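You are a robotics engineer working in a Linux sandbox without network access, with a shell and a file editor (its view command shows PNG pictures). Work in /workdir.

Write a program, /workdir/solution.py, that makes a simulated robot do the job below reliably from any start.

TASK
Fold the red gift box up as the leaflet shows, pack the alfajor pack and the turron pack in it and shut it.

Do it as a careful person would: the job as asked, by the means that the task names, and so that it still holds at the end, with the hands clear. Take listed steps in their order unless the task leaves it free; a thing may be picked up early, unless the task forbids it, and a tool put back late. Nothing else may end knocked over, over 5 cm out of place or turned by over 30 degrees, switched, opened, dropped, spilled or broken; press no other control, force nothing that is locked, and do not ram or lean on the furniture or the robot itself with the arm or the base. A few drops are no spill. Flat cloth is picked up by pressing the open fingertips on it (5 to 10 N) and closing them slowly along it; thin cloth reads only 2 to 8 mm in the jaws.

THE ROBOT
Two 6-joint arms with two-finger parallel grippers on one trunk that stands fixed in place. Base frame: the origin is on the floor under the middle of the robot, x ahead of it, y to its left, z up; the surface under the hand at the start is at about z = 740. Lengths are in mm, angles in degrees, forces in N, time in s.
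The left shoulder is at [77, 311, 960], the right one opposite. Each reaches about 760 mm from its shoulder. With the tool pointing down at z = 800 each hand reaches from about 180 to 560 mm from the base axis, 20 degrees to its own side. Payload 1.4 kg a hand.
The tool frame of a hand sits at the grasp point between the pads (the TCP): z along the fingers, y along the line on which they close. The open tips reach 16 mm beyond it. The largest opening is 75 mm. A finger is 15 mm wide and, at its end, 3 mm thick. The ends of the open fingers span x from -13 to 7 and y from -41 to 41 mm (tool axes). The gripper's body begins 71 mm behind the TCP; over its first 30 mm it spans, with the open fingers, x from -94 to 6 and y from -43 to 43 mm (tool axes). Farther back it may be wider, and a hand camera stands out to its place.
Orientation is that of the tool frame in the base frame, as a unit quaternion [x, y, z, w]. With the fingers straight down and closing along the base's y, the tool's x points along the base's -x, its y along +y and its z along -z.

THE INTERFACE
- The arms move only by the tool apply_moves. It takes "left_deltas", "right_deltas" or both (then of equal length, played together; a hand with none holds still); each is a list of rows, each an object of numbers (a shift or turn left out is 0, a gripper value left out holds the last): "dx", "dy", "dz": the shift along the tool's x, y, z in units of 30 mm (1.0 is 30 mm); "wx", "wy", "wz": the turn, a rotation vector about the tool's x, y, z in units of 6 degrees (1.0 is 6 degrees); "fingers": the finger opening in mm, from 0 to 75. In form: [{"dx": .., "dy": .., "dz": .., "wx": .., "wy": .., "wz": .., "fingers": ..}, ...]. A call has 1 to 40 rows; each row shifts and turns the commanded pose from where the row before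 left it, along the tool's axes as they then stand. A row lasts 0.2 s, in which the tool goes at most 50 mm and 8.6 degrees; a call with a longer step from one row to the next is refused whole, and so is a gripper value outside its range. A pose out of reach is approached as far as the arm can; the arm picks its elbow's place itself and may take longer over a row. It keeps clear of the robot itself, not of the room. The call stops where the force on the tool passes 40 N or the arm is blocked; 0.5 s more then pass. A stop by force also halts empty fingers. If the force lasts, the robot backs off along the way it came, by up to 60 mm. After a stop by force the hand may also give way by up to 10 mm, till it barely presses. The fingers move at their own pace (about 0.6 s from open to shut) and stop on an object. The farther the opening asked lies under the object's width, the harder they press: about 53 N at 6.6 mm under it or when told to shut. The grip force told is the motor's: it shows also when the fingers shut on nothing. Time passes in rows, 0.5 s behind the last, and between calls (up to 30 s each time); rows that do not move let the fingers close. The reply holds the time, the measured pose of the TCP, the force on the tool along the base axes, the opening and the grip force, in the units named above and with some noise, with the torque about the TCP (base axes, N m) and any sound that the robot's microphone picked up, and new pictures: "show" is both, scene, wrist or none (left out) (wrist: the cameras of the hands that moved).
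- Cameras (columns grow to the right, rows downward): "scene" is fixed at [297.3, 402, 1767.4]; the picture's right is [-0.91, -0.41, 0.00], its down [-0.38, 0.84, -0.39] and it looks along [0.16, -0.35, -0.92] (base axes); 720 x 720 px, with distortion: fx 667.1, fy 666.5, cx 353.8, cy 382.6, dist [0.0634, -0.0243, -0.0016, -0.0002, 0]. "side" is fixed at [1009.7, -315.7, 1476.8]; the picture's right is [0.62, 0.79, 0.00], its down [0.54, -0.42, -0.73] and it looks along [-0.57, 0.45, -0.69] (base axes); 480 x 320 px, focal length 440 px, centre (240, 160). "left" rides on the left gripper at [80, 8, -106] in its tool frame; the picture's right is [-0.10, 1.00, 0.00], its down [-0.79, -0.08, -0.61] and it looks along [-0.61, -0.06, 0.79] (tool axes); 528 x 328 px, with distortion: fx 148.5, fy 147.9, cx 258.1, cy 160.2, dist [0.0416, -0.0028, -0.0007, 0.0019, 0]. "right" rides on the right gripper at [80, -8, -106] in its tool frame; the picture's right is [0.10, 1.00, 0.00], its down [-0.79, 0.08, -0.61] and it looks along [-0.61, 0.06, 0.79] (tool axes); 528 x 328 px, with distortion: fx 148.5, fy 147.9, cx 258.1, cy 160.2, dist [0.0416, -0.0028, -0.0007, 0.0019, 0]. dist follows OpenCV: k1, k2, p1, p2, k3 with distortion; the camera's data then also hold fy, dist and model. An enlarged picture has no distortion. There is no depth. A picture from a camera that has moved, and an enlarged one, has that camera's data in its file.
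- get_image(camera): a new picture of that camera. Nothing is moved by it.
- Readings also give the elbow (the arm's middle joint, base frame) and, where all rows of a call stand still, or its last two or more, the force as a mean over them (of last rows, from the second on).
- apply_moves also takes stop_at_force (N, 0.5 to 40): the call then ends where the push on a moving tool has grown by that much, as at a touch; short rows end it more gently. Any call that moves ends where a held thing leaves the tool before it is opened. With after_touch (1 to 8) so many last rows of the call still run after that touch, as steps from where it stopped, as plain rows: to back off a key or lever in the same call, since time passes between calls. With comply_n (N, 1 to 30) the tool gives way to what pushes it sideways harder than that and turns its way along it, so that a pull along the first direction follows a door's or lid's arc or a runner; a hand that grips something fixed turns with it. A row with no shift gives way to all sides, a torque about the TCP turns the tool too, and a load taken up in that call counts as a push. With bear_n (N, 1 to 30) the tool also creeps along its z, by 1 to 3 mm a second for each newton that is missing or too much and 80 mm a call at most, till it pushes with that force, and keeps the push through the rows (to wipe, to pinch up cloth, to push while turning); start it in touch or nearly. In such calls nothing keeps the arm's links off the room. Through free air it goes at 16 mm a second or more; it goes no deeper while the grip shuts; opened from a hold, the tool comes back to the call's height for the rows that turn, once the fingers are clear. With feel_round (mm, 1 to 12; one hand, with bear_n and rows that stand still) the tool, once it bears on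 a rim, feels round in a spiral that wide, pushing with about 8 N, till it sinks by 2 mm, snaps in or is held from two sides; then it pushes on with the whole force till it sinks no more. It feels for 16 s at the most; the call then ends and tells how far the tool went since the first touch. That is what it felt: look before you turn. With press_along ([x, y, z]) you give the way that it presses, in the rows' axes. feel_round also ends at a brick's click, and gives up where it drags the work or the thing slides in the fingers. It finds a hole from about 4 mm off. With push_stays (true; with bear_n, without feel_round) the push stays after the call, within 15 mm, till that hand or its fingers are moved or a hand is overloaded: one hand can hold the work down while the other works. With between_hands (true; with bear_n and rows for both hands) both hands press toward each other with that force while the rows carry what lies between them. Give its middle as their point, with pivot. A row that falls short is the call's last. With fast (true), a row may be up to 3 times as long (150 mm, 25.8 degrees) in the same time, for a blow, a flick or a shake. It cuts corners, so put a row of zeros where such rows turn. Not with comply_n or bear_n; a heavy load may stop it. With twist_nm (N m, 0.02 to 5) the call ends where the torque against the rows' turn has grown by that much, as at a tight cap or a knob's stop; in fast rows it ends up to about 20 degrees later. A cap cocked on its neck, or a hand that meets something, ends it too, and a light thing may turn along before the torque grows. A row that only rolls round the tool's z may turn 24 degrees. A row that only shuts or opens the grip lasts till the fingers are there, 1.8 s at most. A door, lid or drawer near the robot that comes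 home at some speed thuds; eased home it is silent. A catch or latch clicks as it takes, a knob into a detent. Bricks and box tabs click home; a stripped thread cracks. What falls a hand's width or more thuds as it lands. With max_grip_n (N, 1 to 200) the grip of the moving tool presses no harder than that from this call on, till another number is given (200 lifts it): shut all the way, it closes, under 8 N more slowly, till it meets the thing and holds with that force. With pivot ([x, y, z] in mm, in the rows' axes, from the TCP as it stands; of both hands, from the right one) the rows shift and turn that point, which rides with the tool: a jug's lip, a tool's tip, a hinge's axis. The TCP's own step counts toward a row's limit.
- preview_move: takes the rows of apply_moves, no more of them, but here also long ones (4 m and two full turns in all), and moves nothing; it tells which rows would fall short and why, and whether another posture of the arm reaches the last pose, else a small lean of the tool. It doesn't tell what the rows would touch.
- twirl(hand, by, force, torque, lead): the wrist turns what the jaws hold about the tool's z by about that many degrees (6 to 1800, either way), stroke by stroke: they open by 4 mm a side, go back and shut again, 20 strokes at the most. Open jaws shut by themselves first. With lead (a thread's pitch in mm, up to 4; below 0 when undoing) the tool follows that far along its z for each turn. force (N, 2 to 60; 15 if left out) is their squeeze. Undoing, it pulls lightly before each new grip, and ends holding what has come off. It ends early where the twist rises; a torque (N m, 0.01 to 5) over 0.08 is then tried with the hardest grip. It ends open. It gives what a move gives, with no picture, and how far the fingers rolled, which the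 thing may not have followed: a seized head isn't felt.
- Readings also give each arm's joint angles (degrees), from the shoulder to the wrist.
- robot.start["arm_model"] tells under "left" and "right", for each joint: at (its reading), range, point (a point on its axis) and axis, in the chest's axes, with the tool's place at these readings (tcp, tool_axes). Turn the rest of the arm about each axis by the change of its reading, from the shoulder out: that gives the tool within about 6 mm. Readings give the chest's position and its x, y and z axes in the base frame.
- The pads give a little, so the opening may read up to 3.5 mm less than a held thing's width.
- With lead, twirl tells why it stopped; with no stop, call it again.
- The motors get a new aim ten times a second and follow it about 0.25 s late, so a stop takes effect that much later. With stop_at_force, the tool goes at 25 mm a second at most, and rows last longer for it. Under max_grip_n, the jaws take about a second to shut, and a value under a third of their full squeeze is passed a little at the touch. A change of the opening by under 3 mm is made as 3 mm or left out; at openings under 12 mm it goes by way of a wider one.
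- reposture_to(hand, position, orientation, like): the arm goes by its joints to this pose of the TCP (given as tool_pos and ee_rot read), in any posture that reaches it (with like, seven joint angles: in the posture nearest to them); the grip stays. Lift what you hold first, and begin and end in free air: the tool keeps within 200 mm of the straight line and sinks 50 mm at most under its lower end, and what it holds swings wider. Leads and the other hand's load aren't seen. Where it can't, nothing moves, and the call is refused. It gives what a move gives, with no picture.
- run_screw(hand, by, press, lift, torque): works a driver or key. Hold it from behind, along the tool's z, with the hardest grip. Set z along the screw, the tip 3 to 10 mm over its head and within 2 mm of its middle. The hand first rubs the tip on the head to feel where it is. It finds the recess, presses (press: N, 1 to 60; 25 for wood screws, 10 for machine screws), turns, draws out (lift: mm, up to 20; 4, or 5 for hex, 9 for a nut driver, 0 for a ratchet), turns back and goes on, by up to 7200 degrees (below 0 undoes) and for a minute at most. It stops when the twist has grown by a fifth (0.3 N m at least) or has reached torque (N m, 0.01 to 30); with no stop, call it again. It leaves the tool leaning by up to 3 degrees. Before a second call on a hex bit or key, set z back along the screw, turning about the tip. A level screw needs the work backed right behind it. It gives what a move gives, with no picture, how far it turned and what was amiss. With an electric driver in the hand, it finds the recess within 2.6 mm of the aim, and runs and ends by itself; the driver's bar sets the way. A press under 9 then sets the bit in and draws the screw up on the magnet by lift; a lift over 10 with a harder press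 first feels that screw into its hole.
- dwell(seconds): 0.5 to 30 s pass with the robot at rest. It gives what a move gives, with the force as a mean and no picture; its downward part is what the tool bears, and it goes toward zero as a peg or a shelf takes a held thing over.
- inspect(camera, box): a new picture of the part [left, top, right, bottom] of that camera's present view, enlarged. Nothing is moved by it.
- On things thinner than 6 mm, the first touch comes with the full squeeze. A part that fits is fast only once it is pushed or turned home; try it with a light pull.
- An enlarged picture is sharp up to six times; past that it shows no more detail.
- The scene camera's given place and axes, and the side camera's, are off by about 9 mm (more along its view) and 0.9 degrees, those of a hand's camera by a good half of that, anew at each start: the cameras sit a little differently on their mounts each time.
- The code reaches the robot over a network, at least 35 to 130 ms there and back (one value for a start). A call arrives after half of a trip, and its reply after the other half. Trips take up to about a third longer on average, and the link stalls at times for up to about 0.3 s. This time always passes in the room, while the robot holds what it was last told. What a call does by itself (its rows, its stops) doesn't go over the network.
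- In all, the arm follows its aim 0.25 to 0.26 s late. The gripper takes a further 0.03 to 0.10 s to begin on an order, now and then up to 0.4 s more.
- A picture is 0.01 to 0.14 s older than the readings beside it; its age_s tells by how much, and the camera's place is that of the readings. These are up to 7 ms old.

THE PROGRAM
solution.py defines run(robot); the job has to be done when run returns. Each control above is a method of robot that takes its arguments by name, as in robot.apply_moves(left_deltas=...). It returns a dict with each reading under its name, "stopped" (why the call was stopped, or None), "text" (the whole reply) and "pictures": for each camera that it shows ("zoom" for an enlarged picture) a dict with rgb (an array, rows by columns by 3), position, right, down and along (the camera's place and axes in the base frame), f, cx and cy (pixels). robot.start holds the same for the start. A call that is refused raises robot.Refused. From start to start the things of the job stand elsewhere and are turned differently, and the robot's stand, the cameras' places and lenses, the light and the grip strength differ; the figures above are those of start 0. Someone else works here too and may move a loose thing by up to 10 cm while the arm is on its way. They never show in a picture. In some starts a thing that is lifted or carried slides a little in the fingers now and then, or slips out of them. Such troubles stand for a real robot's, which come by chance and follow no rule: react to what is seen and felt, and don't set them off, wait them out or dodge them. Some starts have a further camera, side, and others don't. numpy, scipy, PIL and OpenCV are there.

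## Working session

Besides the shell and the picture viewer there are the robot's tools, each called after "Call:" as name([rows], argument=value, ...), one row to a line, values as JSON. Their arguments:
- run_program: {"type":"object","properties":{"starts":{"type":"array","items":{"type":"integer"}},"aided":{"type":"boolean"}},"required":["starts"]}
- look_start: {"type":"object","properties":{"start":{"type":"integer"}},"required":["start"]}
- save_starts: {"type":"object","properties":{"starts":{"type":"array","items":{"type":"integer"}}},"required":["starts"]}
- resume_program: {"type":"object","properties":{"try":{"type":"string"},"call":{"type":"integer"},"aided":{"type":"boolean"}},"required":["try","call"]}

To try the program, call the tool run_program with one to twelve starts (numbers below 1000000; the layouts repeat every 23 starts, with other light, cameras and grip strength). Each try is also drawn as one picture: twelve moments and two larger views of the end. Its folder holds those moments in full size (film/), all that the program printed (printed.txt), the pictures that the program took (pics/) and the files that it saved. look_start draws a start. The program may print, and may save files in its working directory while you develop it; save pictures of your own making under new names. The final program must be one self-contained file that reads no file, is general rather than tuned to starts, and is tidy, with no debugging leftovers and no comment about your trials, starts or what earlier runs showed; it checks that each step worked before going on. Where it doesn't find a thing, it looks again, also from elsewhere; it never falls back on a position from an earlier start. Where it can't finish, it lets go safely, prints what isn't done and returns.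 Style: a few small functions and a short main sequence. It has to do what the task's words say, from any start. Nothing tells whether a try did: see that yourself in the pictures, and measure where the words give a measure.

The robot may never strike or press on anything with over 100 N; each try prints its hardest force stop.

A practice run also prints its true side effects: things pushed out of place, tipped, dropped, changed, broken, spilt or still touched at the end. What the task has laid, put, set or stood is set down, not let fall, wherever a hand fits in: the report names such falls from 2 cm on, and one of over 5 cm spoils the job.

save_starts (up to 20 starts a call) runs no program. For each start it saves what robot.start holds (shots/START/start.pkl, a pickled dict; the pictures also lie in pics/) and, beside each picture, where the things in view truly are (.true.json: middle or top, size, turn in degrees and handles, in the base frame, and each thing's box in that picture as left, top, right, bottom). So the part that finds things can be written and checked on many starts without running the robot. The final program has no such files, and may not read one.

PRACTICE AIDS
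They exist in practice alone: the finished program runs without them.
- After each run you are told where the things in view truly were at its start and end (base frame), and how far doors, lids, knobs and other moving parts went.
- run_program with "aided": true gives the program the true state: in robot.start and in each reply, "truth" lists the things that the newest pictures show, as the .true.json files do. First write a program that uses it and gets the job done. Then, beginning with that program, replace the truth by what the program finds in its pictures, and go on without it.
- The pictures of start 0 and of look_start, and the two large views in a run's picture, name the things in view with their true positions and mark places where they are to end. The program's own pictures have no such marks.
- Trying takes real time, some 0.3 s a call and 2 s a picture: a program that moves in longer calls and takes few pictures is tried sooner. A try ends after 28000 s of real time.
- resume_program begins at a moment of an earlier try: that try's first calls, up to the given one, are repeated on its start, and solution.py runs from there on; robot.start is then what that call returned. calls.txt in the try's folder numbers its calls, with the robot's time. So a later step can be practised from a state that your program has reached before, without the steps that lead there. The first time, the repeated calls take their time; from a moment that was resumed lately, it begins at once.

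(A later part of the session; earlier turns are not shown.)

```bash
cd /workdir && ls && wc -l src/*.py
```

```text
build.py
cal0.pkl
cal13.pkl
cal18.pkl
clear_rows.pkl
clr.py
dev.py
ears.py
ed.py
ends.sh
err.py
exp.py
fake.py
fitclear.py
fitclear2.py
fitk.py
kin.py
lab.py
labelcases.pkl
labelref.pkl
layouts.pkl
lg.sh
lib0.py
lk.sh
load.py
look.py
montage.py
offs.py
ov.sh
packs.pkl
pics
pin.py
pv.py
runs
shots
sides.py
solution.py
src
src_050
src_053
src_055
src_056
src_058
src_058b
src_059
src_072
start0
t.py
t1.py
t10.py
t11.py
t12.py
t13.py
t14.py
t15.py
t16.py
t17.py
t18.py
t19.py
t2.py
t20.py
t21.py
t22.py
t23.py
t24.py
t25.py
t26.py
t27.py
t28.py
t29.py
t3.py
t30.py
t31.py
t32.py
t33.py
t34.py
t35.py
t36.py
t37.py
t38.py
t39.py
t4.py
t40.py
t41.py
t42.py
t43.py
t5.py
t50.py
t51.py
t52.py
t53.py
t54.py
t6.py
t60.py
t61.py
t62.py
t63.py
t64.py
t7.py
t70.py
t71.py
t8.py
t9.py
util.py
v
vis.py
x_pinch.py
zooms.py
  134 src/a_geo.py
  258 src/b_vis.py
  228 src/c_arm.py
  230 src/d_job.py
  432 src/e_fold.py
  146 src/f_pack.py
  135 src/g_lid.py
   58 src/z_main.py
 1621 total
```

```bash
cd /workdir && cat src/a_geo.py src/b_vis.py
```

```text
"""Fold the red gift box as its leaflet shows, pack the alfajor and the turron in it and shut it."""
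import re
from contextlib import suppress
from itertools import product, zip_longest
from operator import itemgetter
from typing import NamedTuple

import cv2
import numpy as np
from scipy.ndimage import map_coordinates
from scipy.optimize import least_squares
from scipy.signal import fftconvolve
from scipy.spatial import cKDTree
from scipy.spatial.transform import Rotation

TABLE = 740.0
CARD = 3.0
X, Y, Z = np.eye(3)


class Failed(Exception):
    """A step did not work and the job cannot go on."""


# ---------------------------------------------------------------- poses (4 x 4 matrices, mm and degrees)

def sin(degrees):
    return np.sin(np.radians(degrees))


def cos(degrees):
    return np.cos(np.radians(degrees))


def unit(v):
    return np.asarray(v, float) / np.linalg.norm(v)


def pose(shift=(0, 0, 0), turn=(0, 0, 0)):
    T = np.eye(4)
    T[:3, :3] = cv2.Rodrigues(np.radians(np.asarray(turn, float)))[0]
    T[:3, 3] = shift
    return T


def about(point, turn):
    """A turn round an axis through the point."""
    return pose(point, turn) @ pose(-np.asarray(point, float))


def on_table(x, y, yaw):
    return pose((x, y, TABLE), yaw * Z)


def place(T, points):
    return np.asarray(points, float) @ T[:3, :3].T + T[:3, 3]


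def step(A, B):
    """Shift and turn from A to B, in A's axes."""
    D = inv(A) @ B
    return D[:3, 3], Rotation.from_matrix(D[:3, :3]).as_rotvec(degrees=True)


def yaw_of(T):
    return np.degrees(np.arctan2(T[1, 0], T[0, 0]))


def is_near(A, B, slack):
    """Whether two poses are within so many millimetres, and a quarter as many degrees, of each other."""
    return (np.linalg.norm(step(A, B), axis=1) < (slack, slack / 4)).all()


def wrap(angle):
    return (angle + 180) % 360 - 180


def first_good(options, merit, enough):
    """The first option with enough merit, else the one with the most."""
    best = (-np.inf, None)
    for option in options:
        best = max(best, (merit(option), option), key=itemgetter(0))
        if best[0] >= enough:
            break
    return best[1]


inv = np.linalg.inv


# ---------------------------------------------------------------- the box
# Box axes: origin under the middle of the floor, x along its length, y toward the lid, z up.
# A panel is (parent, point on its crease, way it points when flat, outline on the flat blank).

def mirrored(half):
    return half + [(-x, y) for x, y in reversed(half)]


def make_panels():
    wall = [(90.8, 59), (90.8, 124)]
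    ear = [(90, 62.7), (144.7, 62.7), (144.7, 105.8), (120.3, 119.7), (90, 121.8)]
    wing = [(82, 125.8), (96, 130.5), (109.4, 138.2), (123.5, 153.6), (137.4, 176), (137.4, 212), (82, 231.3)]
    panels = {
        "floor": (None, (0, 0), Y, mirrored([(93.2, -59), (93.2, 59)])),
        "front": ("floor", (0, -59), -Y, mirrored([(x, -y) for x, y in wall] + [(10.6, -124), (7.5, -116.5), (1, -113.5)])),
        "back": ("floor", (0, 59), Y, mirrored(wall)),
        "lid": ("back", (0, 124.2), Y, mirrored([(82.4, 124.2), (82.4, 238.8)])),
        "flap": ("lid", (0, 239), Y, mirrored([(77.1, 239), (77.1, 275), (74.3, 286), (66.5, 293.8), (54.5, 296.4)])),
    }
    for name, s in (("left", -1), ("right", 1)):
        for part, parent, crease, outline in (
                ("front ear", "front", 90, [(x, -y) for x, y in ear]),
                ("back ear", "back", 90, ear),
                ("outer", "floor", 93.2, [(93.2, -60.3), (158.6, -60.3), (158.6, 60.3), (93.2, 60.3)]),
                ("top", name + " outer", 158.3, [(158.3, -56.4), (165.1, -56.1), (165.1, 56.1), (158.3, 56.4)]),
                ("inner", name + " top", 165.1, [(165.1, -56.1), (228, -53), (228, 53), (165.1, 56.1)]),
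                ("wing", "lid", 82, wing)):
            panels[f"{name} {part}"] = (parent, (s * crease, 0), s * X, [(s * x, y) for x, y in outline])
    return panels


PANELS = make_panels()
OUTLINES = {name: np.array([(x, y, CARD / 2) for x, y in panel[3]]) for name, panel in PANELS.items()}
BLANK = np.concatenate(list(OUTLINES.values()))


def fold(box, angles):
    """Where each panel of the flat blank gets to, with the box at this pose and these creases bent."""
    frames = {None: box}
    for name, (parent, crease, way, _) in PANELS.items():
        frames[name] = frames[parent]
        if angles.get(name):
            frames[name] = frames[parent] @ about((*crease, CARD / 2), angles[name] * np.array([way[1], -way[0], 0]))
    return frames


# ---------------------------------------------------------------- seeing

class View:
    """A picture with its camera's lens and stated pose."""

    def __init__(self, picture):
        self.rgb = cv2.GaussianBlur(np.asarray(picture["rgb"], np.float32), (0, 0), 0.6)
        r, g, b = np.moveaxis(self.rgb, 2, 0)
        self.red = (r - g) / (r + g + 20)
        self.warm = (r - b) / (r + b + 20)
        self.card = np.where(self.red > 0.28, 1.0, np.where(self.red > 0.03, -1.0, 0.0))  # 0 where the grey robot may hide it
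        self.focal = np.array([picture["f"], picture.get("fy", picture["f"])])
        self.centre = np.array([picture["cx"], picture["cy"]])
        self.dist = picture.get("dist", np.zeros(5))
        self.pose = pose(picture["position"])
        self.pose[:3, :3] = Rotation.from_matrix(np.c_[picture["right"], picture["down"], picture["along"]]).as_matrix()

    def project(self, points):
        d = (np.asarray(points, float) - self.pose[:3, 3]) @ self.pose[:3, :3]
        x, y = np.moveaxis(d[..., :2] / np.maximum(d[..., 2:], 1), -1, 0)
        k1, k2, p1, p2, k3 = self.dist
        r2 = np.minimum(x * x + y * y, 6)
        k = 1 + k1 * r2 + k2 * r2 ** 2 + k3 * r2 ** 3
        bent = [x * k + 2 * p1 * x * y + p2 * (r2 + 2 * x * x), y * k + p1 * (r2 + 2 * y * y) + 2 * p2 * x * y]
        return self.centre + self.focal * np.stack(bent, -1)

    def overlook(self, chain, radius):
        """Within the radius of a chain of links, what is not red may hide card."""
        mask = np.zeros(self.red.shape, np.uint8)
        for point in np.linspace(chain[:-1], chain[1:], 8).reshape(-1, 3):
            cv2.circle(mask, np.int32(self.project(point).clip(-2000, 2000)), int(self.focal[0] * radius / np.linalg.norm(point - self.pose[:3, 3])), 1, -1)
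        self.card[(mask > 0) & (self.card < 0)] = 0

    def cover(self, frames):
        """The pixels that the card would cover."""
        mask = np.zeros(self.red.shape, np.float32)
        for name, outline in OUTLINES.items():
            ring = np.linspace(outline, np.roll(outline, -1, 0), 6, axis=1).reshape(-1, 3)
            pixels = np.clip(self.project(face(self, frames[name], ring)), -2000, 2000)
            cv2.fillPoly(mask, [np.int32(pixels * 16)], 1, shift=4)
        return mask


def sample(image, pixels):
    return map_coordinates(image, [pixels[..., 1], pixels[..., 0]], order=1, cval=np.nan)


def face(view, frame, points):
    """Points of a panel, on the face that the camera sees."""
    normal = frame[:3, 2]
    return place(frame, points) + normal * CARD / 2 * np.sign((view.pose[:3, 3] - place(frame, points[0])) @ normal)


def rim_points(outline, spacing=5):
    """Points along a panel's edges, each with the way along the edge and the way out of the panel."""
    rows = []
    for a, b in zip(outline, np.roll(outline, -1, 0)):
        along, out = unit(b - a), np.cross(unit(b - a), Z)
        out *= np.sign(out @ (a - outline.mean(0)))
        rows += [(a + along * s, along, out) for s in np.arange(3, np.linalg.norm(b - a) - 2.9, spacing)]
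    return np.array(rows)


RIMS = {name: rim_points(outline) for name, outline in OUTLINES.items()}


def rim_pixels(view, frames, shift=None):
    """The picture's places of all rim points; shift moves them a millimetre along (1) or out of (2) their edge."""
    return view.project(np.concatenate(
        [face(view, frames[name], rim[:, 0] + (rim[:, shift] if shift else 0)) for name, rim in RIMS.items()]))


def find_edges(view, frames, reach):
    """For the rim points on the card's silhouette: where red ends, looking across the edge by reach pixels."""
    at = rim_pixels(view, frames)
    across = (rim_pixels(view, frames, 1) - at)[:, ::-1] * (1, -1)
    across /= np.linalg.norm(across, axis=1, keepdims=True) + 1e-9
    across *= np.sign(((rim_pixels(view, frames, 2) - at) * across).sum(1, keepdims=True))
    cover = view.cover(frames)
    free = (sample(cover, at + 2.5 * across) < 0.2) & (sample(cover, at + 5 * across) < 0.2)
    offsets = np.arange(-reach - 2, reach + 2.1, 0.5)
    line = at[:, None] + offsets[:, None] * across[:, None]
    red, warm = sample(view.red, line), sample(view.warm, line)
    drop = np.nan_to_num(red[:, :-8] - red[:, 8:]) * (red[:, :-8] > 0.25) * (red[:, 8:] < 0.25) * (warm[:, 8:] > 0.06)
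    window = drop.argmax(1)[:, None] + np.arange(8)
    slope = np.take_along_axis(np.nan_to_num(red[:, :-1] - red[:, 1:]), window, 1).clip(1e-4) ** 2
    found = ((offsets[window] + 0.25) * slope).sum(1) / slope.sum(1)
    return at + found[:, None] * across, across, free & (drop.max(1) > 0.15)


def fit_edges(views, model, x, spread, reaches=(14, 7, 3, 2)):
    """Adjust x, held near its start by spread, till the card's outline fits the views.

    model(x) gives the panels' frames and may set the views' poses. Returns x and the edge points that fit in each view.
    """
    def misses(x):
        frames = model(x)
        return [((rim_pixels(view, frames) - at) * across).sum(1)[ok] for view, (at, across, ok) in zip(views, edges)]

    start = np.array(x, float)
    for reach in reaches:
        frames = model(x)
        edges = [find_edges(view, frames, reach) for view in views]
        soft = reach / 5

        def cost(x):
            miss = np.concatenate(misses(x))
            return np.r_[np.sign(miss) * soft * np.sqrt(np.log1p((miss / soft) ** 2)), (x - start) / spread]

        x = least_squares(cost, x, x_scale=spread, max_nfev=12).x
    return x, [int((abs(miss) < 1).sum()) for miss in misses(x)]


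GRID = 4.0
PLAN = np.stack(np.meshgrid(np.arange(0, 1000, GRID), np.arange(-600, 700, GRID), indexing="ij"), -1)


def from_above(view, image, height=0):
    """The image laid out over PLAN, at a height above the table."""
    return sample(image, view.project(np.dstack([PLAN, np.full(PLAN.shape[:2], TABLE + height)])))


def best_match(evidence, outlines_at, yaws):
    """The pose on the table at which some outlines hold the most evidence; outlines_at(yaw) gives them about the origin."""
    best = (-np.inf, None)
    for yaw in yaws:
        shape = np.zeros((201, 201), np.float32)
        for outline in outlines_at(yaw):
            cv2.fillPoly(shape, [np.int32(outline[:, 1::-1] / GRID + 100.5)], 1)
        score = fftconvolve(evidence, shape[::-1, ::-1], "same")
        if score.max() > best[0]:
            best = (score.max(), on_table(*PLAN[np.unravel_index(score.argmax(), score.shape)], yaw))
    return best[1]


def match_box(view, near, angles, yaws):
    """Roughly where the box stands, from the red that a view shows; near is a first guess, for the perspective."""
    def outlines_at(yaw):
        frames, eye = fold(on_table(*near[:2, 3], yaw), angles), view.pose[:3, 3]
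        rays = [place(frames[name], outline) - eye for name, outline in OUTLINES.items()]
        return [eye + ray * (TABLE - eye[2]) / ray[:, 2:] - near[:3, 3] for ray in rays]

    return best_match(np.nan_to_num(from_above(view, view.card)), outlines_at, yaws)


def match_angles(views, box, angles, free):
    """Roughly how far the free creases are bent, from the red that the views show."""
    def merit(name, angle):
        frames = fold(box, {**angles, name: angle})
        return sum((view.cover(frames) * view.card).sum() for view in views) - 2 * abs(angle - angles.get(name, 0))

    for name in free:
        angles = {**angles, name: max(range(0, 121, 4), key=lambda angle: merit(name, angle))}
    return angles


def find_blank(view):
    """The flat blank's pose as this view has it; the view's own pose is put right by the blank's outline."""
    box = match_box(view, on_table(0, 0, 0), {}, range(0, 360, 4))
    frames, stated = fold(box, {}), view.pose

    def model(x):
        view.pose = stated @ pose(x[:3], x[3:])
        return frames

    _, (points,) = fit_edges([view], model, np.zeros(6), np.array([30, 30, 30, 6, 6, 6]))
    if points < 80:
        raise Failed("the flat box is not to be seen")
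    return box


def free_room(view, box):
    """The bare table round the flat blank: its near edge (x), its far end (x), and where the packs and their board begin (y)."""
    card = cv2.dilate(np.uint8(from_above(view, view.cover(fold(box, {}))) > 0), np.ones((5, 5)))
    shades = [np.log(from_above(view, view.rgb[..., colour]) + 15) for colour in (0, 2)]
    edges = np.uint8((sum(np.hypot(*np.gradient(shade)) for shade in shades) > 0.13) & (card == 0))
    lines = cv2.morphologyEx(cv2.dilate(edges, np.ones((2, 1))), cv2.MORPH_OPEN, np.ones((1, 16)))
    xs, ys = PLAN[:, 0, 0], PLAN[0, :, 1]
    x, y, _ = place(box, (0, 50, 0))
    near = max(xs[(xs < 350) & (cv2.dilate(lines, np.ones((5, 1)))[:, abs(ys) < 380].sum(1) > 75)], default=x - 150)
    far = min(xs[(xs > near + 400) & (edges[:, abs(ys - 170) < 220].sum(1) > 8)], default=near + 450)
    packs = [top for score, top in (find_label(view, name, MID_TABLE, 380) for name in LABELS) if score > SEEN]
    margins = np.array([*product((-1, 1), (-1, 1), [0])]) * (70, 50 if len(packs) == 2 else 140, 0)
    right = max((place(top, margins)[:, 1].max() for top in packs), default=y - 250)
    return near, far, right


def draw_label(ground, ink, name, cuts, foot, bars=(), rings=()):
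    """A pack's top, a pixel to the millimetre: its name (letters between the cuts along x, from foot up to y = 19), bars and rings."""
    def pixel(x, y):
        return int(4 * x + 210), int(4 * y + 96)

    label = np.full((192, 420, 3), ground, np.float32)
    for letter, begin, end in zip(name, cuts, cuts[1:]):
        glyph = cv2.putText(np.zeros((90, 90), np.uint8), letter, (6, 78), cv2.FONT_HERSHEY_TRIPLEX, 3, 1, 5)
        x, y, width, height = cv2.boundingRect(glyph)
        (left, low), (right, high) = pixel(begin + 0.3, foot), pixel(end - 0.3, 19)
        label[low:high, left:right][cv2.resize(glyph[y + height:y:-1, x:x + width], (right - left, high - low)) > 0] = ink
    for a, b, colour in bars:
        cv2.rectangle(label, pixel(*a), pixel(*b), colour, -1)
    for ring in rings:
        cv2.circle(label, pixel(*ring), 37, (205, 198, 197), -1)
        cv2.circle(label, pixel(*ring), 37, (165, 110, 60), 7)
    return cv2.resize(label, (105, 48), interpolation=cv2.INTER_AREA)


MID_TABLE = pose((450, -100, TABLE + 28))
SEEN = 0.62  # the least match of a label that is really there
LABELS = {
    "alfajor": draw_label((200, 187, 165), (105, 70, 40), "ALFAJORES", (-46, -34, -24, -15, -4.5, 3, 15, 27.5, 37.5, 46), 7.5,
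                          [((27, -16), (38, -9), (160, 138, 115)), ((42, -18), (47, -11), (160, 138, 115))], [(x, -9.5) for x in (-36.3, -14, 8.5)]),
    "turron": draw_label((85, 35, 105), (205, 180, 165), "TURRON", np.linspace(-47.5, 46.5, 7), 5,
                         [((26, -17.4), (47.5, -11.4), (140, 105, 135)), ((-47, -19.9), (19.7, -0.4), (195, 155, 105))]),
}


def detail(image, grid):
    """The print in an image with this many millimetres to the pixel, rid of shadows and glare."""
    image = np.log(image.clip(0) + 30)
    return cv2.GaussianBlur(image, (0, 0), 1.2 / grid) - cv2.GaussianBlur(image, (0, 0), 7 / grid)


def match_label(view, name, near, reach, yaws, grid=1):
    """How well a pack's label matches at best, and its pose there: in the plane of near, within reach of it, turned by one of the yaws."""
    margin = slice(4 // grid, -4 // grid)
    label = detail(cv2.resize(cv2.GaussianBlur(LABELS[name], (0, 0), 1), None, fx=1 / grid, fy=1 / grid), grid)[margin, margin]
    steps = np.arange(-reach - 60, reach + 60.1, grid)
    pixels = np.float32(view.project(place(near, np.stack(np.meshgrid(steps, steps, [0]), -1)[:, :, 0])))
    flat = cv2.remap(view.rgb, pixels, None, cv2.INTER_LINEAR)
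    flat = detail(flat + np.float32(np.random.default_rng(0).normal(0, 2, flat.shape)), grid)  # the noise keeps blank places from matching
    middle, best = (len(steps) - 1) / 2, (-1, near)
    for yaw in yaws:
        turned = cv2.warpAffine(flat, cv2.getRotationMatrix2D((middle, middle), yaw, 1), flat.shape[:2], borderMode=cv2.BORDER_REFLECT)
        _, score, _, corner = cv2.minMaxLoc(cv2.matchTemplate(turned, label, cv2.TM_CCOEFF_NORMED))
        if score > best[0]:
            shift = grid * (corner + (np.array(label.shape[1::-1]) - 1) / 2 - middle)
            best = (score, near @ pose(turn=yaw * Z) @ pose((*shift, 0)))
    return best


def find_label(view, name, near, reach):
    """The match and the pose of a pack's top, at any turn, in the plane of near."""
    _, rough = match_label(view, name, near, reach, range(0, 360, 6), 2)
    return match_label(view, name, rough, 10, range(-5, 6))


def settle_label(view, name, near, reach):
    """The same from close by, where it shows if the pack lies higher, lower or aslant."""
    score, top = find_label(view, name, near, reach)
    while True:
        ray = top[:3, 3] - view.pose[:3, 3]
        others = [pose(rise * ray / ray[2]) @ top for rise in (-8, -4, 4, 8)] + [top @ pose(turn=by * axis) for by in (-8, 8) for axis in (X, Y)]
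        better, other = max((match_label(view, name, near, 0, range(-4, 5, 2)) for near in others), key=itemgetter(0))
        if better < score + 0.015:
            return score, top
        score, top = match_label(view, name, other, 0, range(-2, 3))
```

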